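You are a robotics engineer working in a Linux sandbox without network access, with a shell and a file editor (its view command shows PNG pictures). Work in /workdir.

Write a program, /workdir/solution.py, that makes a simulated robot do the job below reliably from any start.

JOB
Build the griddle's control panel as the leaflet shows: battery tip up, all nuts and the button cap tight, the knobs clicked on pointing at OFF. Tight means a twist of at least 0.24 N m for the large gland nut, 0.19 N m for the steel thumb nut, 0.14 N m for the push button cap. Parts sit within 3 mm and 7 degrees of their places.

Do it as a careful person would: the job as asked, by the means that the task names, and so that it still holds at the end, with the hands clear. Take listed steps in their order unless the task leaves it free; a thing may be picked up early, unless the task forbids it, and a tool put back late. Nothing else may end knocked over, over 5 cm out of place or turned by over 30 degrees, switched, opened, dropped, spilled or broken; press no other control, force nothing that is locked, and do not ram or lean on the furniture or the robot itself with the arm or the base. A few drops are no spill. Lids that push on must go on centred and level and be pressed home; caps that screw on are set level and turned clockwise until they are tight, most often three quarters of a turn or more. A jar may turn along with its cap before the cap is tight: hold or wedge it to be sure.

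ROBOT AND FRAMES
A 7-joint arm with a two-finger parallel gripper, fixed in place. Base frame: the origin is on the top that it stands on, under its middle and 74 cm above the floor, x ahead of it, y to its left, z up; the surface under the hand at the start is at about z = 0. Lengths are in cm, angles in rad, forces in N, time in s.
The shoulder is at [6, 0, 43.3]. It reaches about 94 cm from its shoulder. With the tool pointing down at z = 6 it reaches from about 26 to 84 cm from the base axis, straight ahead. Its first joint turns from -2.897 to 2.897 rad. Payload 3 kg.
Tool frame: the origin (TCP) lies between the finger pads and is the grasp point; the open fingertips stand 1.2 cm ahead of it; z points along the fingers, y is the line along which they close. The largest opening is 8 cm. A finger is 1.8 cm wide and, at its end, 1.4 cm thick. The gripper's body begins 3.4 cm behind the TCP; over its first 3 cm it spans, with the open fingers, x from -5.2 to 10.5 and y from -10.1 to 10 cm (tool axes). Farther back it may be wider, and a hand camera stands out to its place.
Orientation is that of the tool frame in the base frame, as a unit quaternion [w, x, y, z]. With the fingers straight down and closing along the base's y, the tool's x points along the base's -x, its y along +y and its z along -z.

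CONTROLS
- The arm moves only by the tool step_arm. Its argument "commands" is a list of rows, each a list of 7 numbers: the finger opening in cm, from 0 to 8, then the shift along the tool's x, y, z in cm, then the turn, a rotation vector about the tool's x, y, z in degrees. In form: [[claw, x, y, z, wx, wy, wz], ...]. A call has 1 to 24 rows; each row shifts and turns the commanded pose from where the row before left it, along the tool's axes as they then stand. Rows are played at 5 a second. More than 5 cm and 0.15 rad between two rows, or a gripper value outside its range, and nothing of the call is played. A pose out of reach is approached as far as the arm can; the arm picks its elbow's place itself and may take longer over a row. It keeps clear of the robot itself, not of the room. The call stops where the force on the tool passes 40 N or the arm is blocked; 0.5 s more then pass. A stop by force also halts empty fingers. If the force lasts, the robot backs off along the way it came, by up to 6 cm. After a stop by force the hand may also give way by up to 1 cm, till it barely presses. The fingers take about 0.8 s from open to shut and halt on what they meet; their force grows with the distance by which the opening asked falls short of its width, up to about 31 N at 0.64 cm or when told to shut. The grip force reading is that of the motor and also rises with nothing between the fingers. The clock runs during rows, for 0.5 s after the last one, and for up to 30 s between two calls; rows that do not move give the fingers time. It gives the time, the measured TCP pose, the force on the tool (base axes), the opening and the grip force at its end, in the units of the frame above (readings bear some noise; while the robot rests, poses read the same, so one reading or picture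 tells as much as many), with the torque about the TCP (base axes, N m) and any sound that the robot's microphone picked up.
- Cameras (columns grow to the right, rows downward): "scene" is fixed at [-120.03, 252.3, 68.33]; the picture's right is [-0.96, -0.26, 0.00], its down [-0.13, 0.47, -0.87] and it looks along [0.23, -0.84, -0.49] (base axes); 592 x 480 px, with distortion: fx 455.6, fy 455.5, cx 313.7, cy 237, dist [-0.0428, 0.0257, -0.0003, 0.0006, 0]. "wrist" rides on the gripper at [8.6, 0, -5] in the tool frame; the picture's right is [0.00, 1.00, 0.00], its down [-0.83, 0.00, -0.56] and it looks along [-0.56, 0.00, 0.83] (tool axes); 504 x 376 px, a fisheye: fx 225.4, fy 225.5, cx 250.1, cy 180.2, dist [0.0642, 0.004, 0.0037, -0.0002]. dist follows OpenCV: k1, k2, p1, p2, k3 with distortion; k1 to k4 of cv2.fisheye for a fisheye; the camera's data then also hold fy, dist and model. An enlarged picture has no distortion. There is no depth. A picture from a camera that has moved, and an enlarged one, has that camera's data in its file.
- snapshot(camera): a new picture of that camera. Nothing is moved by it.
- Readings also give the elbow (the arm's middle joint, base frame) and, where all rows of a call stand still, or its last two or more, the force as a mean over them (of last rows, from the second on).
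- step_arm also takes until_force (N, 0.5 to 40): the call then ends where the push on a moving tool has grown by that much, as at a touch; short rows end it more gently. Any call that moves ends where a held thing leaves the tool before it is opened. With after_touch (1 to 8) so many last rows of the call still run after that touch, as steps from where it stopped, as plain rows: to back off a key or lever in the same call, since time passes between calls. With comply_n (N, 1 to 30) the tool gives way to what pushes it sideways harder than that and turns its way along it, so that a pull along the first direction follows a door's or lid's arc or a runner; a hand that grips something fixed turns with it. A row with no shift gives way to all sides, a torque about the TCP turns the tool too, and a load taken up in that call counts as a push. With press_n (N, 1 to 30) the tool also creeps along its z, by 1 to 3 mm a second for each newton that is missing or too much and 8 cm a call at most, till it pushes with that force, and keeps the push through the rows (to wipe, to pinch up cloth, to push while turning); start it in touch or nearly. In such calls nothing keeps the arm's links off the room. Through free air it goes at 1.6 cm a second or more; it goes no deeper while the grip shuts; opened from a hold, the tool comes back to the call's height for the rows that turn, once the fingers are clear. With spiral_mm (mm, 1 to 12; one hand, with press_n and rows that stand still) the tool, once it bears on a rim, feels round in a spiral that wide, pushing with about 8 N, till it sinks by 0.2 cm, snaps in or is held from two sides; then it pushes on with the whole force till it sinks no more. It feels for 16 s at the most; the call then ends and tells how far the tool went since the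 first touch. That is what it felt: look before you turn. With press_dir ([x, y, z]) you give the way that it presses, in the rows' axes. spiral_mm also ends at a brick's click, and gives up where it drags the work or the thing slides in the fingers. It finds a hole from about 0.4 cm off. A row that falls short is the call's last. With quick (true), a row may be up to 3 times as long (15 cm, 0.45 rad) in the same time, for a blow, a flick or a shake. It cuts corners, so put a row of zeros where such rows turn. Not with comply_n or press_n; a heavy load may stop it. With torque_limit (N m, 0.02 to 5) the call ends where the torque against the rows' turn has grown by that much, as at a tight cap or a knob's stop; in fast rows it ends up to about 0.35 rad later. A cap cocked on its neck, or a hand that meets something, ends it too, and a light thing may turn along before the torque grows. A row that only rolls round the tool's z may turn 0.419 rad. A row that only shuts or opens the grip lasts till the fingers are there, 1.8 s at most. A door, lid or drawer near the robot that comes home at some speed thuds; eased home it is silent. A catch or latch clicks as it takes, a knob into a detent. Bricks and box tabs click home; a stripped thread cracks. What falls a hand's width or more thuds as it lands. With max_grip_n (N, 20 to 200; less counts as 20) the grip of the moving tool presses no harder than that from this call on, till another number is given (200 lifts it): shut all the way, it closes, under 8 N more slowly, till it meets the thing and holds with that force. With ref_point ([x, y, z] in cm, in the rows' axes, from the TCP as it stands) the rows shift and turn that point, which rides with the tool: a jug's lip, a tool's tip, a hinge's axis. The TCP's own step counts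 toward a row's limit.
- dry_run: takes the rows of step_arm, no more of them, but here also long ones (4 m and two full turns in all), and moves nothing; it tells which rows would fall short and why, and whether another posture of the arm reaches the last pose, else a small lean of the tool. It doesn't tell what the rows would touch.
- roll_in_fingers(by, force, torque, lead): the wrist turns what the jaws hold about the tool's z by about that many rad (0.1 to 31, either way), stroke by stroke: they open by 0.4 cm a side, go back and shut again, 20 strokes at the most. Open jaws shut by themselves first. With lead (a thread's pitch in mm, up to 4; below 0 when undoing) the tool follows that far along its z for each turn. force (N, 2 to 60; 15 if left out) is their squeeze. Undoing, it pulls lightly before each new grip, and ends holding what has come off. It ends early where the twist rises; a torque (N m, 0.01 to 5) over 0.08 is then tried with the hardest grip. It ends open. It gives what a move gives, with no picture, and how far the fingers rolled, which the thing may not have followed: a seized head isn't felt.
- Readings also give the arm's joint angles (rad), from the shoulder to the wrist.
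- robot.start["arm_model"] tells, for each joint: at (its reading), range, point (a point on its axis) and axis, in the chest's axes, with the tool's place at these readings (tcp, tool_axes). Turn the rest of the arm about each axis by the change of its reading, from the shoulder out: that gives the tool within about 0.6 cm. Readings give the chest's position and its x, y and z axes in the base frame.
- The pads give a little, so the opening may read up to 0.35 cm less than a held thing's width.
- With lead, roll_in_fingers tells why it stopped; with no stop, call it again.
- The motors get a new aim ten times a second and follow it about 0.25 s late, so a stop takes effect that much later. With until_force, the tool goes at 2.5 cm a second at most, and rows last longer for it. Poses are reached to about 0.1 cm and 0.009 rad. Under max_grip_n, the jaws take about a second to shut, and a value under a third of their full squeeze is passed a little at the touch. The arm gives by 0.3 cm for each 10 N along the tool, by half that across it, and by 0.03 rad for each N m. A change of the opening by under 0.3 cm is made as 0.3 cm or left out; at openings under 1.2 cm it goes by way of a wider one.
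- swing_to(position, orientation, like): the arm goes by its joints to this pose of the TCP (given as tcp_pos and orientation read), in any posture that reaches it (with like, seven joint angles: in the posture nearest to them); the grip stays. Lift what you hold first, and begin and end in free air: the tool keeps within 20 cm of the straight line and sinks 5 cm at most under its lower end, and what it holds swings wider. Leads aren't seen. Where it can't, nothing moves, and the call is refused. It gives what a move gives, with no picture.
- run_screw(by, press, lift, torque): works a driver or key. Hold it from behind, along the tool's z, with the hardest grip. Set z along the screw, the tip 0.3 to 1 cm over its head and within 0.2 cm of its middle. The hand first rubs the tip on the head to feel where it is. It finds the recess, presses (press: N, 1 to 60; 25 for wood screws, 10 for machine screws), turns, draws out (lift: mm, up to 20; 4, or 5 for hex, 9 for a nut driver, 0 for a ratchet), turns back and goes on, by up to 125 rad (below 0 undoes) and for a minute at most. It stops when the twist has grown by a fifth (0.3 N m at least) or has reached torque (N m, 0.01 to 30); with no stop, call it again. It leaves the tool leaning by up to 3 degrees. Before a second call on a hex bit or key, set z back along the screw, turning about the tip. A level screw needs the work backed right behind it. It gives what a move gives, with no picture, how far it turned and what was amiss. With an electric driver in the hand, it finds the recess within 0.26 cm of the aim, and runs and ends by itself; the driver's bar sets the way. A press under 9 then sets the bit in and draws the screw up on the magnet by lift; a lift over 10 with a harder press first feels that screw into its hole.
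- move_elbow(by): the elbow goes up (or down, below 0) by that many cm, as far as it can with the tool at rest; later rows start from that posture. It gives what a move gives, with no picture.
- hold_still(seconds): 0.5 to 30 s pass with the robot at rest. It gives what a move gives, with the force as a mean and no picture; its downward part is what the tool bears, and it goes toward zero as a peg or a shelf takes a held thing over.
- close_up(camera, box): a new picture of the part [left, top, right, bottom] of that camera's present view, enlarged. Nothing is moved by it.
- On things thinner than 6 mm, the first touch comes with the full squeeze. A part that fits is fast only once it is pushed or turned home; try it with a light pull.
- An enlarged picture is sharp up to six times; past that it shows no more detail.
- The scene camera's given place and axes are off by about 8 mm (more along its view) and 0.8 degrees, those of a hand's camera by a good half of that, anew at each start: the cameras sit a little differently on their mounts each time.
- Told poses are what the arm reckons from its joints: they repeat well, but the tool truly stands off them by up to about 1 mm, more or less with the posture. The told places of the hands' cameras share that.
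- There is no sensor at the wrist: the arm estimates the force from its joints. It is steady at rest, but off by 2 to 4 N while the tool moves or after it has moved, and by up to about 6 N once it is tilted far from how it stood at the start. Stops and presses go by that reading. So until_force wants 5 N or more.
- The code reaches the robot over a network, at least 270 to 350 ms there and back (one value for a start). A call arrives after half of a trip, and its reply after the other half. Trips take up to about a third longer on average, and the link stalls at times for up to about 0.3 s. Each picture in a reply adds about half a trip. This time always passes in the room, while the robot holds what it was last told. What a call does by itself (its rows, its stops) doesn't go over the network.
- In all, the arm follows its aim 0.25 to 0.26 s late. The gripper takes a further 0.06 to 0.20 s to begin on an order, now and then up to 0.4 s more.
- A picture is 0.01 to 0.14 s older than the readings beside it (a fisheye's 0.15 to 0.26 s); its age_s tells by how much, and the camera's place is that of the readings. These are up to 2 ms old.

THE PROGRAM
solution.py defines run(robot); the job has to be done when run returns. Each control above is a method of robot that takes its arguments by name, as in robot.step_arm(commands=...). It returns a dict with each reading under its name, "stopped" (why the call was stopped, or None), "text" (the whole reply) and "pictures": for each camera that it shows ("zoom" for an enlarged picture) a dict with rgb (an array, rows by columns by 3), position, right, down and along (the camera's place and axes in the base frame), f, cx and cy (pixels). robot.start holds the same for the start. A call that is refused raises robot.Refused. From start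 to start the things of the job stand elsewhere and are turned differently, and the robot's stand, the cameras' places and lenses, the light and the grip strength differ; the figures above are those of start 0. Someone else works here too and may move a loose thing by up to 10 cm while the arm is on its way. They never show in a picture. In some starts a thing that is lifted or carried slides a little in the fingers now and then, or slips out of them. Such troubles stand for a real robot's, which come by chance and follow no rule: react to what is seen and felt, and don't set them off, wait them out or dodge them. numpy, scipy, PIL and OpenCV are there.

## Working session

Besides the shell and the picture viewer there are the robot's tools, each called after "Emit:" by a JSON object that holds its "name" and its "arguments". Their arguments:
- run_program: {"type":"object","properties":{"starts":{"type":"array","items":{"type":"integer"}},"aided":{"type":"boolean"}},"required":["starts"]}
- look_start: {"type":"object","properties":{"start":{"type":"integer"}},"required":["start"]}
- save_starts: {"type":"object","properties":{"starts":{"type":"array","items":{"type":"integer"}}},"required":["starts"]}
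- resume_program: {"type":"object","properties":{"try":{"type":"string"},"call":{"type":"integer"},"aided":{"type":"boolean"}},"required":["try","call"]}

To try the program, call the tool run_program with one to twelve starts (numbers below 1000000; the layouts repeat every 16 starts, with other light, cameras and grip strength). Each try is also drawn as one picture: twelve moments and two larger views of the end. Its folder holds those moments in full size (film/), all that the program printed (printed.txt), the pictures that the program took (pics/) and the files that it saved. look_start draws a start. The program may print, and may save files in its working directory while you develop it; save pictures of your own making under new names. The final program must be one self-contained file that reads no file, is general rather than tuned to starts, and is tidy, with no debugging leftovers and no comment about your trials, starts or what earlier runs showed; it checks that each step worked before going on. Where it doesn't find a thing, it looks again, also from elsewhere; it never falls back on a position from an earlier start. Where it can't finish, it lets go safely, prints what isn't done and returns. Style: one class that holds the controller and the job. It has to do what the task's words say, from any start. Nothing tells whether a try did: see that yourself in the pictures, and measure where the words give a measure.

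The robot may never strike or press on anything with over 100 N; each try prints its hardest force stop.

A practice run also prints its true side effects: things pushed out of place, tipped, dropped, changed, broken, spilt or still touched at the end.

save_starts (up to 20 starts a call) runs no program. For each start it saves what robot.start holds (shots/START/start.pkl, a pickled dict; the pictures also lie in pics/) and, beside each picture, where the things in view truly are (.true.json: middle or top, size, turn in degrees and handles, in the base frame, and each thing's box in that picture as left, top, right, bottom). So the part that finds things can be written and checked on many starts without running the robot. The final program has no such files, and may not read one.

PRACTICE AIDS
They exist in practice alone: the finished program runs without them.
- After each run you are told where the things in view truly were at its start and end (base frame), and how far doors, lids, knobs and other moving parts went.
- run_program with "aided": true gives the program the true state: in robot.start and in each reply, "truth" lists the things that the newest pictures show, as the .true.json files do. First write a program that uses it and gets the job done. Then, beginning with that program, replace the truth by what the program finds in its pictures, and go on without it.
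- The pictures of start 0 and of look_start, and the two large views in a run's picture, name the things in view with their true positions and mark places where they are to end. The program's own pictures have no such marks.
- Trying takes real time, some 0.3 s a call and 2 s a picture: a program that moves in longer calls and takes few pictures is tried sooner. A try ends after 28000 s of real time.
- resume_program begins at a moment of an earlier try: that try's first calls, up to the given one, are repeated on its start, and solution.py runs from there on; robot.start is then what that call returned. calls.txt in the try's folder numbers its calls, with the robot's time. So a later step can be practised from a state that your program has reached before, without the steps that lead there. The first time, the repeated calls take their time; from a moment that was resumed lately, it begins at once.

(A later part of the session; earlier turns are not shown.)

```bash
cd /workdir; cat src/a_head.py src/a_shapes.py src/a_steps.py src/b_class.py
```

```text
"""Builds the griddle's control panel with one arm and its wrist camera.

Lengths are in cm, angles in rad, forces in N and torques in N m. A pose is a pair of
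position and rotation matrix in the base frame.
"""
from collections import namedtuple
from functools import lru_cache
from itertools import product

import cv2
import numpy as np
from scipy.optimize import least_squares
from scipy.spatial.transform import Rotation

UP = np.array([0.0, 0.0, 1.0])
FLAT = np.array([1.0, 1.0, 0.0])
LEVEL = np.eye(3)

# The arm, with all joints at zero: shoulder, then the steps to elbow, wrist and TCP.
SHOULDER = np.array([6.0, 0.0, 43.3])
UPPER_ARM = np.array([8.25, 0.0, 31.6])
FOREARM = np.array([-8.25, 0.0, 38.4])
WRIST_TO_TCP = np.array([-8.8, 0.0, 20.7])
FINGER_TIP = 1.2

# A solid is an upright box with rounded sides (a cylinder where it is all rounding).
Solid = namedtuple("Solid", "centre half radius axes", defaults=(0.0, LEVEL))
STAND = (
    Solid((-5.0, 4.35, 8.35), (19.9, 17.7, 2.0)),
    Solid((0.0, 0.0, 3.0), (0.0, 0.0, 4.0), 13.0),
    Solid((6.0, 0.0, 30.0), (0.0, 0.0, 20.0), 10.2),
)
TABLE = Solid((0.0, 0.0, -50.0), (200.0, 200.0, 50.0))
CLUTTER_TOP = 8.8


def rot_z(angle):
    c, s = np.cos(angle), np.sin(angle)
    o = np.zeros_like(c)
    return np.stack([c, -s, o, s, c, o, o, o, o + 1], -1).reshape(np.shape(angle) + (3, 3))


def rot_y(angle):
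    c, s = np.cos(angle), np.sin(angle)
    o = np.zeros_like(c)
    return np.stack([c, o, s, o, o + 1, o, -s, o, c], -1).reshape(np.shape(angle) + (3, 3))


def tool_down(yaw, lean=0.0):
    """Tool axes with the fingers down, the camera looking towards yaw; lean lowers it."""
    return rot_z(yaw) @ rot_y(np.pi - lean)


def unit(v):
    return v / (np.linalg.norm(v, axis=-1, keepdims=True) + 1e-12)


def wrap(angle):
    return (angle + np.pi) % (2 * np.pi) - np.pi


def box_points(low, high, step):
    """Points on the surface of a box."""
    axes = [np.linspace(a, b, int(np.ceil((b - a) / step)) + 1) for a, b in zip(low, high)]
    points = np.stack(np.meshgrid(*axes), -1).reshape(-1, 3)
    return points[np.any(np.isclose(points, low) | np.isclose(points, high), axis=1)]


def distance_to(solid, points):
    """Signed distance of points from a solid."""
    d = np.abs((points - solid.centre) @ solid.axes) - solid.half
    side = np.hypot(np.maximum(d[..., 0], 0), np.maximum(d[..., 1], 0)) - solid.radius
    side = side + np.minimum(np.maximum(d[..., 0], d[..., 1]), 0)
    return (np.hypot(np.maximum(side, 0), np.maximum(d[..., 2], 0))
            + np.minimum(np.maximum(side, d[..., 2]), 0))



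def grid(reach, step):
    """Offsets on a regular grid, within a reach along each axis."""
    axes = [np.arange(-int(r / step), int(r / step) + 1) * step for r in reach]
    return np.stack(np.meshgrid(*axes), -1).reshape(-1, 3)


def heading(vector):
    return np.arctan2(vector[1], vector[0])


def turned_by(rotation_vector):
    return Rotation.from_rotvec(rotation_vector).as_matrix()


def cylinder(foot, radius, height, axes=LEVEL):
    return Solid(foot + axes[:, 2] * height / 2, (0.0, 0.0, height / 2), radius, axes)


def block(thing, low, high):
    """A box given by its corners in the frame of a thing."""
    low, high = np.array(low, float), np.array(high, float)
    return Solid(thing.pos + thing.rot @ (low + high) / 2, (high - low) / 2, 0.0, thing.rot)


# A shape is what the camera looks for: turned profiles at (x, y), and straight edges.
# A profile lists (radius, height) corners and runs round the material.
# What lies under its floor, or behind the profiles of its cover, does not show.
Shape = namedtuple("Shape", "turned edges floor cover", defaults=((), -np.inf, ()))


def lathe(*profile):
    return Shape(((0.0, 0.0, profile),))


def placed(shape, x, y=0.0, z=0.0):
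    """The turned profiles of a shape, shifted."""
    return tuple((a + x, b + y, tuple((r, h + z) for r, h in profile))
                 for a, b, profile in shape.turned)


def lifted(edges, z):
    return tuple(tuple((x, y, h + z) for x, y, h in edge) for edge in edges)


def frame(x0, x1, y0, y1, z0, z1=None):
    """The edges of a rectangle that rises from z0 at y0 to z1 at y1."""
    z1 = z0 if z1 is None else z1
    corners = ((x0, y0, z0), (x1, y0, z0), (x1, y1, z1), (x0, y1, z1))
    return tuple(zip(corners, corners[1:] + corners[:1]))


SPINDLE = lathe((0, 0), (0.77, 0), (0.77, 1.92), (0.7, 2.0), (0.5, 2.0), (0.5, 7.28), (0.39, 7.4),
                (0, 7.4))
BUSH = lathe((0.53, 0), (0.78, 0), (0.78, 1.56), (0.75, 1.6), (0.56, 1.6), (0.53, 1.56))
GLAND_NUT = lathe((1.36, 0), (1.68, 0), (1.68, 1.5), (1.65, 1.74), (1.6, 1.8), (0.6, 1.8),
                  (0.54, 1.74), (0.54, 1.5), (1.36, 1.5))
BATTERY = lathe((0, 0), (0.71, 0), (0.71, 3.6), (0.71, 4.8), (0.6, 4.9), (0.27, 4.9), (0.27, 5.05),
                (0, 5.05))
THUMB_NUT = lathe((0.33, 0), (0.7, 0), (0.7, 0.6), (1.17, 0.6), (1.17, 1.45), (1.12, 1.5),
                  (0.38, 1.5), (0.33, 1.45))
CAP = lathe((1.25, 0), (1.58, 0), (1.58, 1.5), (1.56, 1.8), (1.46, 1.9), (0.9, 1.9), (0.9, 2.3),
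            (0.8, 2.4), (0, 2.4), (0, 1.5), (1.25, 1.5))
BEZEL = lathe((0.56, 0), (0.95, 0), (0.95, 0.7), (2.16, 0.7), (2.16, 1.42), (2.08, 1.5),
              (0.65, 1.5), (0.56, 1.42))
KNOB = lathe((0, 0), (1.78, 0), (1.79, 1.3), (1.75, 1.55), (1.66, 1.65), (0, 1.65))
POINTER = KNOB._replace(edges=frame(-1.6, -0.2, -0.2, 0.2, 2.85) + frame(-1.7, 1.7, -0.55, 0.55, 2.85))

VALVE = lathe((0, 1.2), (1.5, 1.2), (1.5, 1.75), (1.27, 1.8), (1.32, 3.6), (1.32, 4.48), (1.2, 4.6),
              (0.93, 4.6), (0.83, 4.5), (0.83, 1.8), (0, 1.8))
TUBE = lathe((0, 1.2), (1.5, 1.2), (1.5, 3.15), (1.2, 3.2), (1.2, 7.5), (1.1, 7.6), (0.86, 7.6),
             (0.76, 7.5), (0.76, 3.0), (0, 3.0))
POST = lathe((0, 1.2), (0.8, 1.2), (0.8, 6.35), (0.75, 6.4), (0.3, 6.4), (0.3, 7.85), (0.18, 8.0),
             (0, 8.0))
HOLDER = lathe((0.82, 0.4), (1.2, 0.4), (1.2, 1.6), (0.82, 1.6))

# Places along the manifold's x axis, which points away from the igniter.
IGNITER, VALVES, POSTS = -7.8, (0.0, 7.2), (-13.5, 13.5)
MANIFOLD = Shape(
    placed(TUBE, IGNITER) + placed(VALVE, VALVES[0]) + placed(VALVE, VALVES[1])
    + placed(POST, POSTS[0]) + placed(POST, POSTS[1]),
    frame(-15.7, 15.7, -5.4, 5.8, 1.2) + frame(-3.95, 13.1, 3.55, 5.25, 2.4))
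FASCIA = Shape(
    tuple((x, 0.0, ((r, 1.4),)) for x, r in (
        (IGNITER, 1.28), (VALVES[0], 1.08), (VALVES[1], 1.08), (POSTS[0], 0.38), (POSTS[1], 0.38))),
    frame(-15.15, 15.15, -2.8, 2.8, 1.4))
TRAY = Shape((), frame(-10.9, 10.9, -13.4, 13.4, 1.4) + frame(-10.6, 10.6, -13.1, 13.1, 1.4))
LEAFLET = Shape((), frame(-21.0, 21.0, 0.0, 15.4, 0.8, 26.5))

View = namedtuple("View", "rgb log pos axes focal centre dist tool_pos tool_rot width fields")
Sighting = namedtuple("Sighting", "pos rot score")
FAINT_EDGE = 0.04
STANDING = (0.5, 0.5, 0, 0, 0, 0)

# A tint is a range that brightness, redness or blueness keeps to at a (radius, height) on a
# part. They are logarithms, taken against the trays' cardboard.
Tint = namedtuple("Tint", "radius height channel low high")
BRIGHT, RED, BLUE = range(3)

# A part has a radius where it is held, and heights of the TCP over its foot to hold it at.
Part = namedtuple("Part", "name shape radius height grips least_score tints")
SPINDLE_PART = Part("valve spindle", SPINDLE, 0.5, 7.4, (6.4,), 0.35,
                    (Tint(0.2, 5.5, BLUE, -9, -0.2),))
BUSH_PART = Part("seal bush", BUSH, 0.78, 1.6, (2.2,), 0.5,
                 (Tint(0.66, 1.6, BRIGHT, 0.1, 9), Tint(0.66, 1.6, BLUE, 0.17, 9)))
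GLAND_PART = Part("gland nut", GLAND_NUT, 1.68, 1.8, (2.25,), 0.68,
                  (Tint(1.1, 1.8, BLUE, -9, 0.18), Tint(0.2, 1.8, BRIGHT, -9, -0.3)))
BATTERY_PART = Part("battery", BATTERY, 0.71, 5.05, (4.6,), 0.33, (Tint(0.7, 2.4, RED, 0.25, 9),))
THUMB_PART = Part("thumb nut", THUMB_NUT, 1.17, 1.5, (1.6, 2.3), 0.72,
                  (Tint(0.75, 1.5, BLUE, 0.15, 9),))
CAP_PART = Part("button cap", CAP, 1.58, 2.4, (1.8, 2.3), 0.58,
                (Tint(0.5, 2.4, RED, 0.4, 9), Tint(1.25, 1.9, BLUE, 0.1, 9)))
BEZEL_PART = Part("bezel", BEZEL, 2.16, 1.5, (2.0, 2.3), 0.55, (Tint(1.4, 1.5, BLUE, 0.1, 9),))
KNOB_PART = Part("knob", KNOB, 1.79, 2.85, (1.7, 2.3), 0.45,
                 (Tint(1.3, 1.65, BRIGHT, -9, -0.2), Tint(1.3, 1.65, BLUE, 0.1, 9)))
FASCIA_PART = Part("fascia", FASCIA, 2.8, 1.4, (1.45, 1.7, 1.95), 0.5, ())
TRAY_PARTS = ((GLAND_PART, BUSH_PART, SPINDLE_PART, BATTERY_PART),
              (CAP_PART, BEZEL_PART, THUMB_PART, KNOB_PART))
KEYED = (FASCIA_PART, KNOB_PART)

# Groups of (leans, shifts off the part's middle) for the hand, the plainest first.
GRASPS = (((0.0,), (0.0,)), ((0.0,), (-0.25, 0.25)), ((-0.17, 0.17), (0.0,)),
          ((-0.35, 0.35), (0.0,)), ((-0.55, -0.75), (0.0,)))
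FASCIA_GRASPS = (((0.0,), (0.0, -1.5, 1.5, -3.0, 3.0)),)

# A step puts a part on the manifold at x. Its foot meets the panel at the height mouth and is
# home at the height seat; a part with a torque is screwed there.
Step = namedtuple("Step", "part x mouth seat torque", defaults=(0.0,))
FASCIA_TOP = 6.6
PITCH = 0.15
STEPS = (
    *(Step(SPINDLE_PART, x, 4.6, 1.8) for x in VALVES),
    *(Step(BUSH_PART, x, 9.2, 3.8) for x in VALVES),
    *(Step(GLAND_PART, x, 7.7, 4.0, 0.24) for x in VALVES),
    Step(BATTERY_PART, IGNITER, 7.6, 3.2),
    Step(FASCIA_PART, 0.0, 8.0, FASCIA_TOP - 1.4),
    *(Step(THUMB_PART, x, 8.0, 6.6, 0.19) for x in POSTS),
    Step(CAP_PART, IGNITER, 8.0, 6.6, 0.14),
    *(Step(BEZEL_PART, x, 9.2, 5.9) for x in VALVES),
    *(Step(KNOB_PART, x, 9.2, 7.5) for x in VALVES),
)

Loose = namedtuple("Loose", "part pos rot")


class Failure(Exception):
    """A step cannot be finished."""


class PanelBuilder:
    """The arm's controller and the job."""

    def __init__(self, robot):
        self.robot = robot
        self.limits = np.array(robot.start["arm_model"]["range"], float)
        self.note(robot.start)
        self.claw = 8.0
        self.lens = self.view_from(robot.start["pictures"]["wrist"])
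        self.mount_error, self.cardboard = np.zeros(6), np.zeros(3)
        self.panel = self.leaflet = self.wall = None
        self.trays, self.loose, self.done = [], [], []
        self.held = None
```

```bash
cd /workdir; cat src/c_motion.py
```

```text
    # ------------------------------------------------------------------ kinematics

    @staticmethod
    def forward(q):
        """TCP, tool axes, elbow and wrist for joint angles (last axis)."""
        upper = rot_z(q[..., 0]) @ rot_y(q[..., 1]) @ rot_z(q[..., 2])
        fore = upper @ rot_y(q[..., 3])
        hand = fore @ rot_z(q[..., 4]) @ rot_y(q[..., 5])
        elbow = SHOULDER + upper @ UPPER_ARM
        wrist = elbow + fore @ FOREARM
        return wrist + hand @ WRIST_TO_TCP, hand @ rot_z(q[..., 6]), elbow, wrist

    def postures(self, pos, rot):
        """The elbow-up joint angles that reach a pose, sampled along the last joint."""
        q7 = np.linspace(*self.limits[6], 200)
        hand = rot @ rot_z(-q7)
        reach = pos - hand @ WRIST_TO_TCP - SHOULDER
        a, b = np.linalg.norm(UPPER_ARM), np.linalg.norm(FOREARM)
        kink = np.arctan2(UPPER_ARM[0], UPPER_ARM[2]) - np.arctan2(FOREARM[0], FOREARM[2])
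        local = np.einsum("nji,nj->ni", hand, reach)
        with np.errstate(invalid="ignore"):
            q4 = np.arccos(((reach ** 2).sum(1) - a * a - b * b) / (2 * a * b)) + kink
            bent = rot_y(-q4) @ UPPER_ARM + FOREARM
            roll = np.arcsin(-local[:, 1] / bent[:, 0])
        found = []
        for q5 in (roll, wrap(np.pi - roll)):
            q6 = wrap(np.arctan2(bent[:, 0] * np.cos(q5), bent[:, 2])
                      - np.arctan2(local[:, 0], local[:, 2]))
            upper = hand @ rot_y(-q6) @ rot_z(-q5) @ rot_y(-q4)
            for s in (1, -1):
                found.append(np.c_[np.arctan2(s * upper[:, 1, 2], s * upper[:, 0, 2]),
                                   s * np.arccos(np.clip(upper[:, 2, 2], -1, 1)),
                                   np.arctan2(s * upper[:, 2, 1], -s * upper[:, 2, 0]),
                                   q4, q5, q6, q7])
        q = np.vstack(found)
        return q[(self.joint_room(q) > 0) & (np.abs(q[:, 2]) < 1.5)]

    def joint_room(self, q):
        return np.minimum(q - self.limits[:, 0], self.limits[:, 1] - q).min(-1)

    def bearing_of(self, q):
        """Numbers that tell postures apart, also where the first and third joint are in line."""
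        return np.c_[self.forward(q)[2] / 20.0, q[:, :1] + q[:, 2:3], q[:, 3:], 0.3 * q[:, :1]]

    def posture_for(self, poses):
        """The cost and joint angles of the best posture to begin a run of poses in."""
        first = self.postures(*poses[0])
        q, room, strain = first, self.joint_room(first), 0.0
        for pose in poses[1:]:
            options = self.postures(*pose)
            if not len(options) or not len(first):
                return np.inf, None
            gaps = np.linalg.norm(self.bearing_of(q)[:, None] - self.bearing_of(options), axis=2)
            q, strain = options[gaps.argmin(1)], np.maximum(strain, gaps.min(1))
            room = np.minimum(room, self.joint_room(q))
        if not len(first):
            return np.inf, None
        cost = (6.0 * np.maximum(0.3 - room, 0) + 0.4 * np.abs(first[:, 2])
                + 2.0 * np.maximum(strain - 0.5, 0) + 0.2 * np.abs(first[:, 4])
                + 0.12 * np.linalg.norm(first - self.joints, axis=1))
        cost[(room < 0.04) | (strain > 1.2)] = np.inf
        return cost.min(), first[cost.argmin()]

    # ------------------------------------------------------------------ clearance

    @staticmethod
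    def hand_boxes(width):
        """The pads, fingers, body and camera of the hand as boxes in tool axes."""
        h = width / 2
        return np.array([
            ((-0.9, h, -0.7), (0.9, h + 1.5, FINGER_TIP)),
            ((-0.9, -h - 1.5, -0.7), (0.9, -h, FINGER_TIP)),
            ((-1.05, h + 0.8, -3.4), (1.05, h + 2.7, -0.7)),
            ((-1.05, -h - 2.7, -3.4), (1.05, -h - 0.8, -0.7)),
            ((-2.0, -10.3, -6.5), (2.0, 10.3, -3.4)), ((-3.0, -10.3, -11.0), (3.0, 10.3, -6.5)),
            ((-5.2, -1.6, -8.1), (-3.0, 1.6, -4.5)), ((7.6, -1.2, -8.3), (10.9, 1.2, -5.0)),
            ((3.0, -0.5, -9.8), (7.6, 0.5, -7.0))])

    def hand_points(self, width, step):
        """Points on the hand and the wrist, in tool axes."""
        turn = np.arange(0, 2 * np.pi, step / 4.5)
        wrist = [rot_z(turn) @ (4.5, 0.0, z) for z in (-11.0, -15.0, -21.0, -27.0)]
        return np.vstack([box_points(low, high, step) for low, high in self.hand_boxes(width)] + wrist)

    @staticmethod
    def clearance(pos, rot, points, solids):
        """The least distance between tool-fixed points and solids, for one pose or many."""
        world = np.asarray(pos)[..., None, :] + points @ np.swapaxes(rot, -1, -2)
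        flat = world.reshape(-1, 3)
        middle = (flat.min(0) + flat.max(0)) / 2
        spread = np.linalg.norm(flat.max(0) - middle)
        least = np.full(world.shape[:-2], 3.0)
        for solid in solids:
            if distance_to(solid, middle) < spread + 3.0:
                least = np.minimum(least, distance_to(solid, world).min(-1))
        return least

    def air_room(self, pos, rot):
        """The clearance of the hand and its load when all that lies on the table is a block."""
        points = np.vstack([self.hand_points(self.width, 2.0), self.load_points()])
        clutter = Solid((0.0, 0.0, 0.0), (200.0, 200.0, CLUTTER_TOP))
        solids = [clutter, *STAND, *self.leaflet_solids(1.0), *self.panel_solids()]
        return self.clearance(pos, rot, points, solids)

    def joint_path(self, start, end):
        count = int(np.abs(end - start).max() / 0.06) + 3
        return start + np.linspace(0, 1, count)[:, None] * (end - start)

    def path_is_clear(self, start, end):
        pos, rot, elbow, wrist = self.forward(self.joint_path(start, end))
        if pos[:, 2].min() < min(CLUTTER_TOP + FINGER_TIP, pos[0, 2] - 0.1, pos[-1, 2] - 0.1):
            return False
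        if rot[:, 2, 2].max() > min(-0.6, rot[0, 2, 2], rot[-1, 2, 2]) + 0.3:
            return False
        room = self.air_room(pos, rot)
        arm = np.vstack([wrist, (2 * wrist + elbow) / 3])
        return (room.min() > min(0.3, room[0] - 0.05, room[-1] - 0.05)
                and all(distance_to(s, arm).min() > 9.0 for s in self.leaflet_solids(0.0)))

    def routes(self, goal):
        """Clear ways to a posture as lists of postures, straight or by way of higher poses."""
        start = self.joints
        if self.path_is_clear(start, goal):
            yield [goal]
        for rise in (3.0, 7.0, 13.0, 20.0):
            for shares in ((0.5,), (0.33, 0.67), (0.0, 0.25, 0.5, 0.75, 1.0)):
                for out in (0.0, 6.0, -6.0):
                    way = [self.raised(start, goal, s, rise, out) for s in shares] + [goal]
                    if all(self.path_is_clear(a, b) for a, b in zip([start] + way, way)):
                        yield way

    def raised(self, start, goal, share, rise, out):
        """A posture part of the way from start to goal, with the TCP moved up and outwards."""
        q = start + share * (goal - start)
        ends, here = self.forward(np.array([start, goal]))[0], self.forward(q)[0]
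        aim = here + out * unit((here - SHOULDER) * (1, 1, 0))
        aim[2] = (1 - share) * ends[0, 2] + share * ends[1, 2] + rise
        for _ in range(6):
            pos = self.forward(q + np.vstack([np.zeros(7), 1e-4 * np.eye(7)]))[0]
            slope = (pos[1:] - pos[0]).T / 1e-4
            q = q + slope.T @ np.linalg.solve(slope @ slope.T + 20.0 * np.eye(3), aim - pos[0])
            q = np.clip(q, self.limits[:, 0] + 0.05, self.limits[:, 1] - 0.05)
        return q

    # ------------------------------------------------------------------ motion

    def note(self, reply):
        """Takes over the readings of a reply."""
        w, x, y, z = reply["orientation"]
        self.pos = np.array(reply["tcp_pos"], float)
        self.joints = np.array(reply["joint angles"], float)
        self.rot = Rotation.from_quat([x, y, z, w]).as_matrix()
        self.width = float(reply["width"])
        self.force = np.array(reply["contact_force"], float)
        self.torque = np.array(reply["wrist_torque"], float)
        self.reply = reply
        return reply

    def rows(self, poses, step=4.0, turn=0.13):
        """The rows that lead in straight lines through the poses."""
        rows, (pos, rot) = [], (self.pos, self.rot)
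        for goal, goal_rot in poses:
            spin = Rotation.from_matrix(rot.T @ goal_rot).as_rotvec()
            count = int(max(1, np.ceil(np.linalg.norm(goal - pos) / step),
                            np.ceil(np.linalg.norm(spin) / turn)))
            for _ in range(count):
                shift = rot.T @ (goal - pos) / count
                rows.append([float(v) for v in (self.claw, *shift, *np.degrees(spin / count))])
                rot = rot @ Rotation.from_rotvec(spin / count).as_matrix()
            pos, rot = goal, goal_rot
        return rows

    def play(self, rows, **options):
        """Plays rows; tells whether they ran to their end."""
        for i in range(0, len(rows), 24):
            if self.note(self.robot.step_arm(commands=rows[i:i + 24], **options))["stopped"]:
                return False
        return True

    def move(self, pos, rot=None, step=4.0, **options):
        return self.play(self.rows([(pos, self.rot if rot is None else rot)], step), **options)

    def settle(self, pos, rot):
        """Goes to a pose and corrects what the motors leave over."""
        self.move(pos, rot)
        if np.linalg.norm(self.pos - pos) > 0.09:
            self.move(pos, rot)

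    def set_claw(self, width, **options):
        self.claw = float(np.clip(width, 0.0, 8.0))
        self.play([[self.claw, 0, 0, 0, 0, 0, 0]], **options)

    def can_reach(self, poses):
        reply = self.robot.dry_run(commands=self.rows(poses, step=60.0, turn=3.0))
        return not reply.get("would fall short")

    def swing(self, goal, depth=0):
        """Goes by the joints to a posture, in halves where the way bows out."""
        pos, rot, _, _ = self.forward(self.joint_path(self.joints, goal))
        bow = np.linalg.norm(np.cross(pos - pos[0], unit(pos[-1] - pos[0])), axis=1).max()
        if bow < 17.0 and pos[:, 2].min() > min(pos[0, 2], pos[-1, 2]) - 4.0:
            x, y, z, w = Rotation.from_matrix(rot[-1]).as_quat().tolist()
            try:
                self.note(self.robot.swing_to(position=pos[-1].tolist(), orientation=[w, x, y, z],
                                              like=goal.tolist()))
                return np.linalg.norm(self.pos - pos[-1]) < 1.0
            except self.robot.Refused:
                depth += 1
        return (depth < 3 and self.swing((self.joints + goal) / 2, depth + 1)
                and self.swing(goal, depth + 1))

    def travel(self, goal):
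        """Goes through free air to a posture; tells whether it got there."""
        for attempt in range(3):
            ways = self.routes(goal)
            for _ in range(attempt):
                next(ways, None)
            way = next(ways, None)
            if way is None:
                break
            if all(self.swing(q) for q in way):
                return True
        return False

    def go_to_best(self, options):
        """Goes to the first pose of the best of (cost, poses) options that the arm can follow.

        Gives that option's poses, or None.
        """
        ranked = []
        for cost, poses in sorted(options, key=lambda option: option[0]):
            if len(ranked) >= 4 and cost > sorted(r[0] for r in ranked)[3]:
                break
            extra, q = self.posture_for(poses)
            if np.isfinite(extra):
                ranked.append((cost + extra, q, poses))
        for _, q, poses in sorted(ranked, key=lambda option: option[0])[:6]:
            if self.travel(q) and (len(poses) == 1 or self.can_reach(poses[1:] + poses[:1])):
                return poses
        return None
```

```bash
cd /workdir; cat src/d_vision.py src/e_world.py
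```

```text
    # ------------------------------------------------------------------ pictures

    def view_from(self, picture):
        axes = np.array([picture["right"], picture["down"], picture["along"]], float).T
        rgb = np.asarray(picture["rgb"], np.float32)
        return View(rgb, np.log(rgb + 12.0), np.array(picture["position"], float),
                    Rotation.from_matrix(axes).as_matrix(),
                    np.array([picture["f"], picture.get("fy") or picture["f"]]),
                    np.array([picture["cx"], picture["cy"]]),
                    picture["dist"] if picture.get("model") == "fisheye" else None,
                    self.pos, self.rot, self.width, {})

    def camera(self, view):
        """The pose of the camera in a view, with what calibration found out about its mount."""
        return view.pos + view.axes @ self.mount_error[:3], view.axes @ turned_by(self.mount_error[3:])

    def project(self, view, points):
        eye, axes = self.camera(view)
        ray = (points - eye) @ axes
        if view.dist is None:
            return view.centre + view.focal * ray[..., :2] / np.maximum(ray[..., 2:], 0.01)
        radius = np.hypot(ray[..., :1], ray[..., 1:2]) + 1e-9
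        angle = np.minimum(np.arctan2(radius, ray[..., 2:]), 1.4)
        bent = angle * np.polyval([*view.dist[::-1], 1.0], angle ** 2)
        return view.centre + view.focal * ray[..., :2] * bent / radius

    def in_sight(self, view, points):
        """Which points are in the picture and not behind the hand."""
        pixels = self.project(view, points)
        seen = np.all((pixels > 2) & (pixels < np.array(view.rgb.shape[1::-1]) - 3), axis=-1)
        if view.dist is not None:
            seen &= np.linalg.norm(pixels - view.centre, axis=-1) < 1.1 * view.focal[0]
        eye = (self.camera(view)[0] - view.tool_pos) @ view.tool_rot
        ray = (points - view.tool_pos) @ view.tool_rot - eye + 1e-9
        for low, high in self.hand_boxes(view.width)[:5]:
            a, b = (low - eye) / ray, (high - eye) / ray
            enter, leave = np.minimum(a, b).max(-1), np.maximum(a, b).min(-1)
            seen &= (enter > leave) | (leave < 0) | (enter > 0.97)
        return seen

    @staticmethod
    def sample(image, pixels):
        flat = pixels.reshape(-1, 2).astype(np.float32)
        rows = np.pad(flat, ((0, 1000 - len(flat) % 1000), (0, 0))).reshape(-1, 1000, 2)
        values = cv2.remap(image, rows, None, cv2.INTER_LINEAR, borderMode=cv2.BORDER_REPLICATE)
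        depth = image.shape[2]
        return values.reshape(-1, depth)[:len(flat)].reshape(*pixels.shape[:-1], depth)

    @staticmethod
    def slopes(image, blur):
        smooth = cv2.GaussianBlur(image, (0, 0), blur)
        return [cv2.Sobel(smooth, -1, *order, scale=blur / 8) for order in ((1, 0), (0, 1))]

    def edge_field(self, image, blur):
        """For each pixel, the doubled direction of the edge there, as long as it is distinct."""
        gx, gy = self.slopes(image, blur)
        xx, yy, xy = (gx * gx).sum(-1), (gy * gy).sum(-1), (gx * gy).sum(-1)
        return np.dstack([xx - yy, 2 * xy]) / (xx + yy + FAINT_EDGE ** 2)[..., None]

    # ------------------------------------------------------------------ outlines

    @staticmethod
    @lru_cache(None)
    def material(profile):
        """A map of a profile's inside, 100 pixels to the cm."""
        inside = np.zeros((1400, 300), np.uint8)
        cv2.fillPoly(inside, [np.round((np.array(profile) + (0, 1)) * 100).astype(np.int32)], 1)
        return cv2.erode(inside, np.ones((3, 3))) > 0

    def outline(self, shape, eye, spacing):
        """Points and tangents on the edges of a shape that show from an eye in its frame."""
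        points, tangents = [], []
        for x, y, profile in shape.turned:
            away, facing = np.hypot(eye[0] - x, eye[1] - y), heading(eye - (x, y, 0))
            for (r, z), (next_r, next_z) in zip(profile, profile[1:] + profile[:1]):
                if r > 0:
                    turn = np.linspace(0, 2 * np.pi, int(2 * np.pi * r / spacing) + 3, endpoint=False)
                    points.append(rot_z(turn) @ (r, 0, z) + (x, y, 0))
                    tangents.append(rot_z(turn)[:, :, 1])
                if next_z - z > 0.25 and 0 < r < away:
                    side = np.linspace((r, 0, z), (next_r, 0, next_z), int((next_z - z) / spacing) + 3)
                    for turn in facing + np.array([1, -1]) * np.arccos(r / away):
                        points.append(side[1:-1] @ rot_z(turn).T + (x, y, 0))
                        tangents.append(np.tile(UP, (len(side) - 2, 1)))
        for start, end in shape.edges:
            along = np.subtract(end, start)
            points.append(np.linspace(start, end, int(np.linalg.norm(along) / spacing) + 3)[1:-1])
            tangents.append(np.tile(unit(along), (len(points[-1]), 1)))
        points, tangents = np.vstack(points), np.vstack(tangents)
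        rays = points[:, None] + unit(eye - points)[:, None] * (0.04 * 1.14 ** np.arange(42))[:, None]
        shown = points[:, 2] > shape.floor
        for x, y, profile in shape.turned + shape.cover:
            radius = np.minimum(np.hypot(rays[..., 0] - x, rays[..., 1] - y) * 100 + 0.5, 299)
            height = np.clip(rays[..., 2] * 100 + 100.5, 0, 1399)
            shown &= ~self.material(profile)[height.astype(int), radius.astype(int)].any(1)
        return points[shown], tangents[shown]

    def trace(self, view, shape, pos, rot, gap):
        """The outline of a thing in a view, a point every gap pixels: points and their normals."""
        eye = self.camera(view)[0]
        spacing = gap * np.linalg.norm(eye - pos) / view.focal[0]
        points, tangents = self.outline(shape, (eye - pos) @ rot, spacing)
        points, tangents = pos + points @ rot.T, tangents @ rot.T
        along = unit(self.project(view, points + 0.01 * tangents) - self.project(view, points))
        return points, along[:, ::-1] * (1, -1)

    def scores(self, views, shape, pos, rot, offsets, blur, gap=5.0, masked=True):
        """How well the pictures' edges follow a thing's outline, for each offset of the thing."""
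        total, share = np.zeros(len(offsets)), 0.0
        for view in views:
            if blur not in view.fields:
                view.fields[blur] = self.edge_field(view.log, blur)
            points, normals = self.trace(view, shape, pos, rot, gap)
            seen = self.in_sight(view, points) | (not masked)
            if not seen.any():
                continue
            x, y = normals[seen].T
            field = self.sample(view.fields[blur], self.project(view, points[seen] + offsets[:, None]))
            total += (field[..., 0] @ (x * x - y * y) + field[..., 1] @ (2 * x * y)) / len(seen)
            share += seen.mean()
        return total / max(share, 0.6)

    def score(self, views, shape, pos, rot):
        return self.scores(views, shape, pos, rot, np.zeros((1, 3)), 1.0, 2.5)[0]

    def nearest_edges(self, view, pixels, normals, reach):
        """How far along its normal each pixel lies from an edge, and how distinct that edge is."""
        if "slopes" not in view.fields:
            view.fields["slopes"] = self.slopes(view.log, 1.0)
        steps = np.arange(-reach - 0.25, reach + 0.3, 0.25)
        places = pixels[:, None] + steps[:, None] * normals[:, None]
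        gx, gy = (self.sample(slope, places) for slope in view.fields["slopes"])
        x, y = normals[:, None, :1], normals[:, None, 1:]
        across, along = np.linalg.norm(gx * x + gy * y, axis=-1), np.linalg.norm(gy * x - gx * y, axis=-1)
        peak = across[:, 1:-1]
        is_edge = (peak >= across[:, :-2]) & (peak > across[:, 2:]) & (peak > 2 * along[:, 1:-1])
        distinct = is_edge * peak / (peak + FAINT_EDGE)
        best = (distinct * np.exp(-0.5 * (steps[1:-1] / reach) ** 2)).argmax(1)
        return steps[1:-1][best], distinct[np.arange(len(best)), best]

    def fit(self, views, shape, pos, rot, slack):
        """Draws a thing's pose onto the edges; slack tells its freedom along and about its axes."""
        change = np.zeros(6)
        for reach in (3.0, 3.0, 2.5, 2.0, 2.0):
            here, axes = pos + rot @ change[:3], rot @ turned_by(change[3:])
            normal, pull, count = np.zeros((6, 6)), np.zeros(6), 0
            for view in views:
                points, normals = self.trace(view, shape, here, axes, 3.0)
                seen = self.in_sight(view, points)
                points, normals = points[seen], normals[seen]
                if not seen.any():
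                    continue
                pixels = self.project(view, points)
                miss, distinct = self.nearest_edges(view, pixels, normals, reach)
                moves = [*rot.T, *(np.cross(axis, points - here) for axis in rot.T)]
                slope = np.array([((self.project(view, points + 1e-3 * move) - pixels) * normals).sum(1)
                                  for move in moves]) / 1e-3
                weight = distinct ** 2 / (1 + (2.5 * miss / reach) ** 2)
                normal, pull = normal + slope * weight @ slope.T, pull + slope @ (weight * miss)
                count += len(points)
            prior = (1 + count / 60) / (np.array(slack) + 1e-6) ** 2
            change += np.linalg.solve(normal + np.diag(prior), pull - prior * change)
        pos, rot = pos + rot @ change[:3], rot @ turned_by(change[3:])
        return Sighting(pos, rot, self.score(views, shape, pos, rot))

    def locate(self, view, shape, pos, rot, reach, slack):
        """Finds a thing within a reach of where it is expected, along its own axes."""
        pixel = np.linalg.norm(self.camera(view)[0] - pos) / view.focal[0]
        blur = float(np.clip(round(max(reach) / pixel / 25), 2, 4))
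        for blur, reach in ((blur, reach), (1.0, np.minimum(reach, 2 * blur * pixel))):
            offsets = grid(reach, 1.3 * blur * pixel) @ rot.T
            pos = pos + offsets[self.scores([view], shape, pos, rot, offsets, blur).argmax()]
        return self.fit([view], shape, pos, rot, slack)

    def hunt(self, views, shape, middle, reach, yaws, cell=0.5):
        """The best pose for a large thing on the table, by its level edges."""
        points, tangents = self.outline(shape, np.array([0.0, 0.0, 500.0]), 1.0)
        level = np.abs(tangents[:, 2]) < 0.1
        points, tangents = points[level], tangents[level]
        margin, half = int(np.hypot(*points[:, :2].T).max() / cell) + 2, int(reach / cell)
        size = 2 * (margin + half) + 1
        plane = (grid((margin + half + 0.5, margin + half + 0.5, 0), 1) * cell + middle * FLAT)
        plane = plane.reshape(size, size, 3)
        fields = {}
        for z in np.unique(points[:, 2].round()):
            height = points[points[:, 2].round() == z, 2].mean()
            total, seen = np.zeros((size, size, 2), np.float32), np.zeros((size, size, 1), np.float32)
            for view in views:
                shown = self.in_sight(view, plane + height * UP)[..., None]
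                smooth = cv2.GaussianBlur(view.log, (0, 0), 0.8)
                top_view = self.sample(smooth, self.project(view, plane + height * UP))
                total, seen = total + shown * self.edge_field(top_view, 1.0), seen + shown
            fields[z] = np.moveaxis(total / np.maximum(seen, 1), 2, 0).copy()
        best, best_yaw = np.full((2 * half + 1,) * 2, -np.inf, np.float32), np.zeros((2 * half + 1,) * 2)
        for yaw in yaws:
            total = np.zeros_like(best)
            for point, tangent in zip(points @ rot_z(yaw).T, tangents @ rot_z(yaw).T):
                column, row = np.round(point[:2] / cell).astype(int) + margin
                field = fields[point[2].round()][:, row:row + len(best), column:column + len(best)]
                doubled = 2 * heading(tangent)
                total -= float(np.cos(doubled)) * field[0] + float(np.sin(doubled)) * field[1]
            best_yaw[total > best] = yaw
            best = np.maximum(best, total)
        found = []
        for _ in range(5):
            row, column = np.unravel_index(best.argmax(), best.shape)
            pos, rot = plane[row + margin, column + margin], rot_z(best_yaw[row, column])
            offsets = grid((2.5, 0, 0), 0.25) @ rot.T
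            pos = pos + offsets[self.scores(views, shape, pos, rot, offsets, 1.0).argmax()]
            found.append(self.fit(views, shape, pos, rot, (3, 3, 0, 0, 0, 0.2)))
            cv2.circle(best, (int(column), int(row)), 6, -np.inf, -1)
        return max(found, key=lambda sighting: sighting.score)

    def on_floor(self, place):
        """The point on the table, or on a tray's floor, under a place."""
        inside = any(np.all(np.abs((place - tray.pos) @ tray.rot)[:2] < (10.75, 13.25))
                     for tray in self.trays)
        return place * FLAT + (0.4 if inside else 0.0) * UP

    # ------------------------------------------------------------------ what stands where

    def leaflet_solids(self, margin):
        """The leaflet on its stand, and the wall behind it."""
        if self.leaflet is None:
            return []
        pos, rot, _ = self.leaflet
        board = Solid(pos + rot @ (0.0, 7.95, 13.5), np.add((21.0, 0.3, 15.5), margin), 0.0,
                      rot @ turned_by((-0.54, 0.0, 0.0)))
        return [board, block(self.leaflet, (-21 - margin, 8, 0), (21 + margin, 40, 14)),
                block(self.leaflet, (-21 - margin, 15, 0), (21 + margin, 40, 26.5)), self.wall]

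    def on_panel(self, x, z=0.0):
        return self.panel.pos + self.panel.rot @ (x, 0.0, z)

    def panel_top(self):
        return max([8.0] + [step.seat + step.part.height for step in self.done])

    def panel_solids(self, but_at=None):
        """The manifold with what is fitted to it, but for the round things at one place."""
        if self.panel is None:
            return []
        solids = [block(self.panel, (-15.8, -5.5, 0), (15.8, 5.9, 1.2)),
                  block(self.panel, (-4.0, 3.4, 0), (16.4, 5.3, 3.3)),
                  block(self.panel, (-1.2, -3.5, 0), (8.4, 3.5, 3.4))]
        rounds = [(IGNITER, 0.0, 1.2, 7.6)] + [(x, 0.0, 1.35, 4.6) for x in VALVES]
        rounds += [(x, 0.0, *size) for x in POSTS for size in ((0.8, 6.4), (0.3, 8.0))]
        for step in self.done:
            if step.part is FASCIA_PART:
                solids.append(block(self.panel, (-15.2, -2.85, step.seat), (15.2, 2.85, step.seat + 1.4)))
            else:
                rounds.append((step.x, step.seat, step.part.radius, step.part.height))
        return solids + [cylinder(self.on_panel(x, z), radius, height)
                         for x, z, radius, height in rounds if x != but_at]

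    def part_solid(self, thing):
        if thing.part is FASCIA_PART:
            return block(thing, (-15.15, -2.8, 0), (15.15, 2.8, 1.4))
        return cylinder(thing.pos, thing.part.radius, thing.part.height, thing.rot)

    def obstacles(self, but=None, but_at=None):
        solids = [TABLE, *STAND, *self.leaflet_solids(0.3), *self.panel_solids(but_at)]
        for tray in self.trays:
            solids.append(block(tray, (-10.9, -13.4, 0), (10.9, 13.4, 0.4)))
            for s in (1, -1):
                solids.append(block(tray, (10.75 * s - 0.15, -13.4, 0), (10.75 * s + 0.15, 13.4, 1.4)))
                solids.append(block(tray, (-10.9, 13.25 * s - 0.15, 0), (10.9, 13.25 * s + 0.15, 1.4)))
        solids += [cylinder(tray.pos + tray.rot @ (x, 8.5, 0.0), 1.2, 1.6)
                   for tray in self.trays[:1] for x in (-6.0, 0.0, 6.0)]
        return solids + [self.part_solid(thing) for thing in self.loose if thing is not but]

    def load_points(self):
        """Points round the held part, in tool axes."""
        if self.held is None:
            return np.zeros((0, 3))
        solid = self.part_solid(self.held)
        half = np.add(solid.half, (solid.radius, solid.radius, 0.0))
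        return solid.centre + box_points(-half, half, 1.5) @ solid.axes.T

    def hand_room(self, pos, rot, width, solids):
        """The clearance of the hand at poses; its body, which is known less well, counts as larger."""
        fingers = np.vstack([box_points(*box, 0.45) for box in self.hand_boxes(width)[:4]])
        body = self.hand_points(width, 1.0)
        return np.minimum(self.clearance(pos, rot, fingers, solids),
                          self.clearance(pos, rot, body[body[:, 2] < -3.3], solids) - 0.1)

    def is_hidden(self, eye, point, solids):
        """Whether something stands between an eye and a point."""
        line = np.linspace(eye, point + 1.5 * unit(eye - point), 40)
        return any(distance_to(solid, line).min() < 0.4 for solid in solids)

    def fitted(self, part):
        return [step for step in self.done if step.part is part]

    def station(self, x):
        """The shape of what stands on the manifold at x, in a frame of its own."""
        turned = placed(TUBE if x == IGNITER else VALVE if x in VALVES else POST, 0.0)
        for step in self.done:
            if step.x == x and step.part is not FASCIA_PART:
                turned += placed(step.part.shape, 0.0, 0.0, step.seat)
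        return Shape(turned, (), FASCIA_TOP - 0.02 if self.fitted(FASCIA_PART) else -np.inf)

    def assembly(self):
        """The shape of the manifold with all that is fitted to it."""
        turned = sum((placed(self.station(x), x) for x in (IGNITER, *VALVES, *POSTS)), ())
        if self.fitted(FASCIA_PART):
            return Shape(turned, lifted(FASCIA.edges, FASCIA_TOP - 1.4), FASCIA_TOP - 0.02)
        return Shape(turned, MANIFOLD.edges)
```

```bash
cd /workdir; cat src/f_look.py
```

```text
    # ------------------------------------------------------------------ looking

    def snapshot(self):
        return self.view_from(self.robot.snapshot(camera="wrist")["pictures"]["wrist"])

    def view_at(self, pos, rot):
        """How the camera stands with the tool at a pose."""
        carry = rot @ self.lens.tool_rot.T
        return self.lens._replace(pos=pos + carry @ (self.lens.pos - self.lens.tool_pos),
                                  axes=carry @ self.lens.axes, tool_pos=pos, tool_rot=rot)

    def zoom(self, point, half):
        """An enlarged picture of what lies within half of a point."""
        view = self.view_at(self.pos, self.rot)
        sides = point + half * np.vstack([-view.axes.T[:2], view.axes.T[:2]])
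        left, top, right, bottom = self.project(view, sides)
        size = np.array(view.rgb.shape[1::-1])
        low = np.clip((left[0], top[1]), 0, size - 40)
        high = np.clip((right[0] + 1, bottom[1] + 1), low + 40, size)
        reply = self.robot.close_up(camera="wrist", box=[int(v) for v in (*low, *high)])
        return self.view_from(reply["pictures"]["zoom"])

    def go_look(self, point, distance, aside=(0.0, 0.0, 0.0)):
        """Brings the camera over a point, or to one side of that; tells whether it got there."""
        options, screens = [], [*STAND, *self.leaflet_solids(0.0)]
        for yaw in heading(point - SHOULDER) + np.arange(12) * np.pi / 6:
            for lean in (-0.4, -0.2, 0.0, 0.2):
                rot = tool_down(yaw, lean)
                ray = rot @ (-np.sin(0.4), 0.0, np.cos(0.4))
                eye = point - distance * ray + aside
                pos = eye - self.view_at(np.zeros(3), rot).pos
                if self.air_room(pos, rot) > 1.0:
                    options.append((2 * abs(lean + 0.4) + 3 * self.is_hidden(eye, point, screens),
                                    [(pos, rot)]))
        return self.go_to_best(options) is not None

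    def look_round(self, turn=0.0):
        """Pictures of the whole table from high up."""
        self.move(self.pos * FLAT + 45.0 * UP)
        views, bearings = [], np.array([0.95, 0.15, -0.65, -1.45]) + turn
        for bearing in bearings[::1 if self.pos[1] > 0 else -1]:
            pos = SHOULDER * FLAT + rot_z(bearing) @ (40.0, 0.0, 46.0)
            if self.go_to_best([(0.0, [(pos, tool_down(bearing, -0.35))])]):
                views.append(self.snapshot())
        return views

    def hunt_beside(self, views, shape, x, y):
        """Finds a thing that lies roughly in line with the manifold, on one side of it."""
        yaws = heading(self.panel.rot[:, 0]) + np.radians(np.arange(-48, 49, 4))
        return self.hunt(views, shape, self.panel.pos + self.panel.rot @ (x, y, 0.0), 22, yaws)

    def survey(self):
        """Finds the manifold, the leaflet, the trays and the fascia."""
        views = []
        for turn in (0.0, 0.4, -0.3):
            views += self.look_round(turn)
            self.panel = self.hunt(views, MANIFOLD, np.array([40.0, 0.0, 0.0]), 60, np.radians(np.arange(0, 360, 4)))
            leaflet = self.hunt_beside(views, LEAFLET, 0.0, 22.0)
            self.leaflet, self.wall = leaflet, block(self.panel, (-200, 40, -50), (200, 90, 200))
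            self.trays = [self.hunt_beside(views, TRAY, x, 5.0) for x in (-30.0, 30.0)]
            fascia = self.hunt_beside(views, FASCIA, 0.0, 15.0)
            self.loose = [Loose(FASCIA_PART, fascia.pos, fascia.rot)]
            if self.panel.score > 0.35 and min(s.score for s in (self.leaflet, fascia, *self.trays)) > 0.45:
                return views
        raise Failure("the manifold, the leaflet and the trays were not all found")

    def check_panel(self):
        """Looks at the manifold from above and follows it if it has been moved."""
        middle = self.on_panel(0.0, 4.0)
        if not self.go_look(middle, 30.0):
            return False
        view = self.zoom(middle, 19.0)
        seen = self.locate(view, self.assembly(), *self.panel[:2], (2.5, 2.5, 0), (2, 2, 0, 0, 0, 0.1))
        if seen.score < 0.4:
            yaws = heading(self.panel.rot[:, 0]) + np.radians(np.arange(-60, 61, 3))
            seen = self.hunt([view, self.snapshot()], self.assembly(), self.panel.pos, 15, yaws)
        if seen.score > 0.33:
            self.panel = seen
        return seen.score > 0.33

    def calibrate(self):
        """Finds how the camera sits on its mount, from several looks at the first valve."""
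        valve, rays = self.on_panel(VALVES[0]), []
        bearing = heading(valve - SHOULDER)
        for turn, height, ahead, aside in ((0.0, 13, 0, 0), (0.9, 20, 0, 0), (1.8, 13, 3, -5),
                                           (2.7, 13, 0, 0), (3.6, 20, -6, 0), (4.5, 13, -4, 4),
                                           (5.4, 13, 0, 0)):
            rot = tool_down(bearing + turn)
            pos = valve + height * UP + rot @ (ahead, aside, 0)
            if self.air_room(pos, rot) > 0.5 and self.go_to_best([(0.0, [(pos, rot)])]):
                view = self.zoom(valve + 4 * UP, 4.0)
                eye, axes = self.camera(view)
                seen = max((self.locate(view, VALVE, valve + depth * unit(valve - eye), LEVEL,
                                        (1.3, 1.3, 0), (0.5, 0.5, 0.5, 0, 0, 0))
                            for depth in (-1.0, -0.5, 0.0, 0.5, 1.0)), key=lambda s: s.score)
                if seen.score > 0.3:
                    rays.append((view, (seen.pos + 4.6 * UP - eye) @ axes))

        def misses(guess):
            self.mount_error, found = guess[:6], [guess[:3] / 0.4, guess[3:6] / 0.008]
            for view, ray in rays:
                eye, axes = self.camera(view)
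                due = (np.r_[guess[6:], 4.6] - eye) @ axes
                found += [np.cross(unit(ray), due) / 0.03, [(np.linalg.norm(due) - np.linalg.norm(ray)) / 0.15]]
            return np.concatenate(found)

        result = least_squares(misses, np.r_[self.mount_error, valve[:2]], loss="soft_l1")
        self.mount_error = result.x[:6]
        return len(rays) >= 3 and np.median(np.abs(result.fun[6:])) < 1.0

    def has_tints(self, view, part, places):
        """At which places the picture has a part's colours."""
        if "tints" not in view.fields:
            red, green, blue = np.moveaxis(cv2.GaussianBlur(view.log, (0, 0), 0.7) - self.cardboard, 2, 0)
            view.fields["tints"] = np.dstack([green - np.median(green), red - green, blue - green])
        near_side = rot_z(heading(self.camera(view)[0] - places.mean(0)) + np.linspace(-1, 1, 5))
        fits = np.ones(len(places), bool)
        for tint in part.tints:
            pixels = self.project(view, places[:, None] + near_side @ (tint.radius, 0.0, tint.height))
            value = np.median(self.sample(view.fields["tints"], pixels)[..., tint.channel], axis=1)
            fits &= (tint.low < value) & (value < tint.high)
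        return fits

    def spot(self, view, part, middle, reach):
        """The places round a point where a picture shows an upright part."""
        eye = self.camera(view)[0]
        offsets = grid((3.0, 3.0, 0), 1.7 * np.linalg.norm(eye - middle) / view.focal[0])
        marks, places = [np.zeros(1)], [np.zeros((1, 3))]
        for cell in middle * FLAT + 0.3 * UP + grid((reach + 2.9, reach + 2.9, 0), 6.0):
            likely = offsets[self.in_sight(view, cell + offsets) & self.has_tints(view, part, cell + offsets)]
            if len(likely):
                marks.append(self.scores([view], part.shape, cell, LEVEL, likely, 1.0, masked=False))
                places.append(cell + likely)
        marks, places, found = np.concatenate(marks), np.vstack(places), []
        screens = [*STAND, *self.leaflet_solids(0.0), *self.panel_solids()]
        for _ in range(8):
            if marks.max() < 0.6 * part.least_score:
                break
            place = places[marks.argmax()]
            marks[np.linalg.norm(places - place, axis=1) < 1.3] = 0.0
            seen = self.locate(view, part.shape, self.on_floor(place), LEVEL, (0.4, 0.4, 0), STANDING)
            if (seen.score > part.least_score and self.has_tints(view, part, seen.pos[None])[0]
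                    and not self.is_hidden(eye, seen.pos + part.height * UP, screens)):
                found.append(seen)
        return sorted(found, key=lambda sighting: -sighting.score)

    def missing(self, part):
        """How many of a part are neither fitted, held nor known to lie somewhere."""
        known = [thing for thing in (*self.done, *self.loose, self.held) if thing and thing.part is part]
        return sum(step.part is part for step in STEPS) - len(known)

    def take_stock(self, view, middle, parts):
        """Brings the places of the loose parts up to date with a picture."""
        for thing in list(self.loose):
            if thing.part is not FASCIA_PART and self.in_sight(view, thing.pos + grid((2, 2, 0), 2.0)).all():
                self.forget(thing)
                seen = self.locate(view, thing.part.shape, thing.pos, thing.rot, (0.4, 0.4, 0), STANDING)
                if seen.score > thing.part.least_score:
                    self.loose.append(self.as_loose(view, thing.part, seen))
        for part in parts:
            for seen in self.spot(view, part, middle, 20.0) if self.missing(part) > 0 else ():
                if self.missing(part) > 0 and all(
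                        distance_to(self.part_solid(thing), seen.pos + 0.5 * UP) > part.radius - 0.5
                        for thing in self.loose):
                    self.loose.append(self.as_loose(view, part, seen))

    def as_loose(self, view, part, seen):
        return Loose(part, seen.pos, self.pointer_of(view, *seen[:2]) if part is KNOB_PART else seen.rot)

    def pointer_of(self, view, pos, axes):
        """A knob's axes, turned so that its orange pointer lies along their -x."""
        turns = np.radians(np.arange(0, 360, 3))
        mark = grid((0.55, 0.15, 0), 0.1) + (-0.9, 0.0, 2.85)
        pixels = self.project(view, pos + np.einsum("nij,mj->nmi", axes @ rot_z(turns), mark))
        orange = (self.sample(view.log, pixels) @ (1, 0, -1)).mean(1)
        axes = axes @ rot_z(turns[orange.argmax()])
        return self.fit([view], POINTER, pos, axes, (0.03, 0.03, 0.03, 0, 0, 0.1)).rot

    def forget(self, thing):
        self.loose = [other for other in self.loose if other is not thing]

    def check_leaflet(self, views):
        """Brings the leaflet's place up to date with pictures, if they show it well."""
        seen = self.fit(views, LEAFLET, *self.leaflet[:2], (1, 1, 0, 0, 0, 0.05))
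        if seen.score > 0.65:
            self.leaflet = seen

    def check_tray(self, index, aside=(0.0, 0.0, 0.0)):
        """Looks at a tray from above and notes what lies in and round it."""
        tray = self.trays[index]
        if not self.go_look(tray.pos, 36.0, aside):
            return
        view = self.zoom(tray.pos, 19.0)
        seen = self.locate(view, TRAY, tray.pos, tray.rot, (2.0, 2.0, 0), (2, 2, 0, 0, 0, 0.1))
        if seen.score < 0.6:
            yaws = heading(tray.rot[:, 0]) + np.radians(np.arange(-45, 46, 3))
            seen = self.hunt([view, self.snapshot()], TRAY, tray.pos, 15, yaws)
        if seen.score > 0.5:
            self.trays[index] = tray = seen
            floor = tray.pos + 0.4 * UP + grid((9, 11, 0), 1.0) @ tray.rot.T
            self.cardboard = np.median(self.sample(view.log, self.project(view, floor)), axis=0)
        self.take_stock(view, tray.pos, TRAY_PARTS[index])

    def check_fascia(self):
        """Looks at the loose fascia from above and notes where it lies and which way round."""
        for thing in [thing for thing in self.loose if thing.part is FASCIA_PART]:
            if not self.go_look(thing.pos, 32.0):
                return
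            view = self.zoom(thing.pos, 20.0)
            yaws = heading(thing.rot[:, 0]) + np.radians(np.arange(0, 360, 3))
            seen = self.hunt([view], FASCIA, thing.pos, 12, yaws)
            ways = [seen.rot, seen.rot @ rot_z(np.pi)]
            word = np.array([IGNITER, -2.15, 1.4]) + grid((1.7, 0.35, 0), 0.1)
            redness = [np.mean(self.sample(view.log, self.project(view, seen.pos + word @ way.T)) @ (1, 0, -1))
                       for way in ways]
            seen = self.fit([view], FASCIA, seen.pos, ways[np.argmax(redness)], (1, 1, 0, 0, 0, 0.05))
            if seen.score > FASCIA_PART.least_score:
                self.forget(thing)
                self.loose.append(Loose(FASCIA_PART, seen.pos, seen.rot))
            self.check_leaflet([self.snapshot()])

    def find(self, part):
        """Looks for a loose part, from other sides if need be; gives the one nearest the arm."""
        for aside in ((0.0, 0.0, 0.0), (9.0, 4.0, 0.0), (-4.0, -9.0, 0.0), (-7.0, 7.0, 0.0)):
            if part is FASCIA_PART:
                self.check_fascia()
            else:
                self.check_tray(int(part in TRAY_PARTS[1]), aside)
            known = [thing for thing in self.loose if thing.part is part]
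            if known:
                return min(known, key=lambda thing: np.linalg.norm(thing.pos - self.panel.pos))
        raise Failure(f"no {part.name} was found")
```

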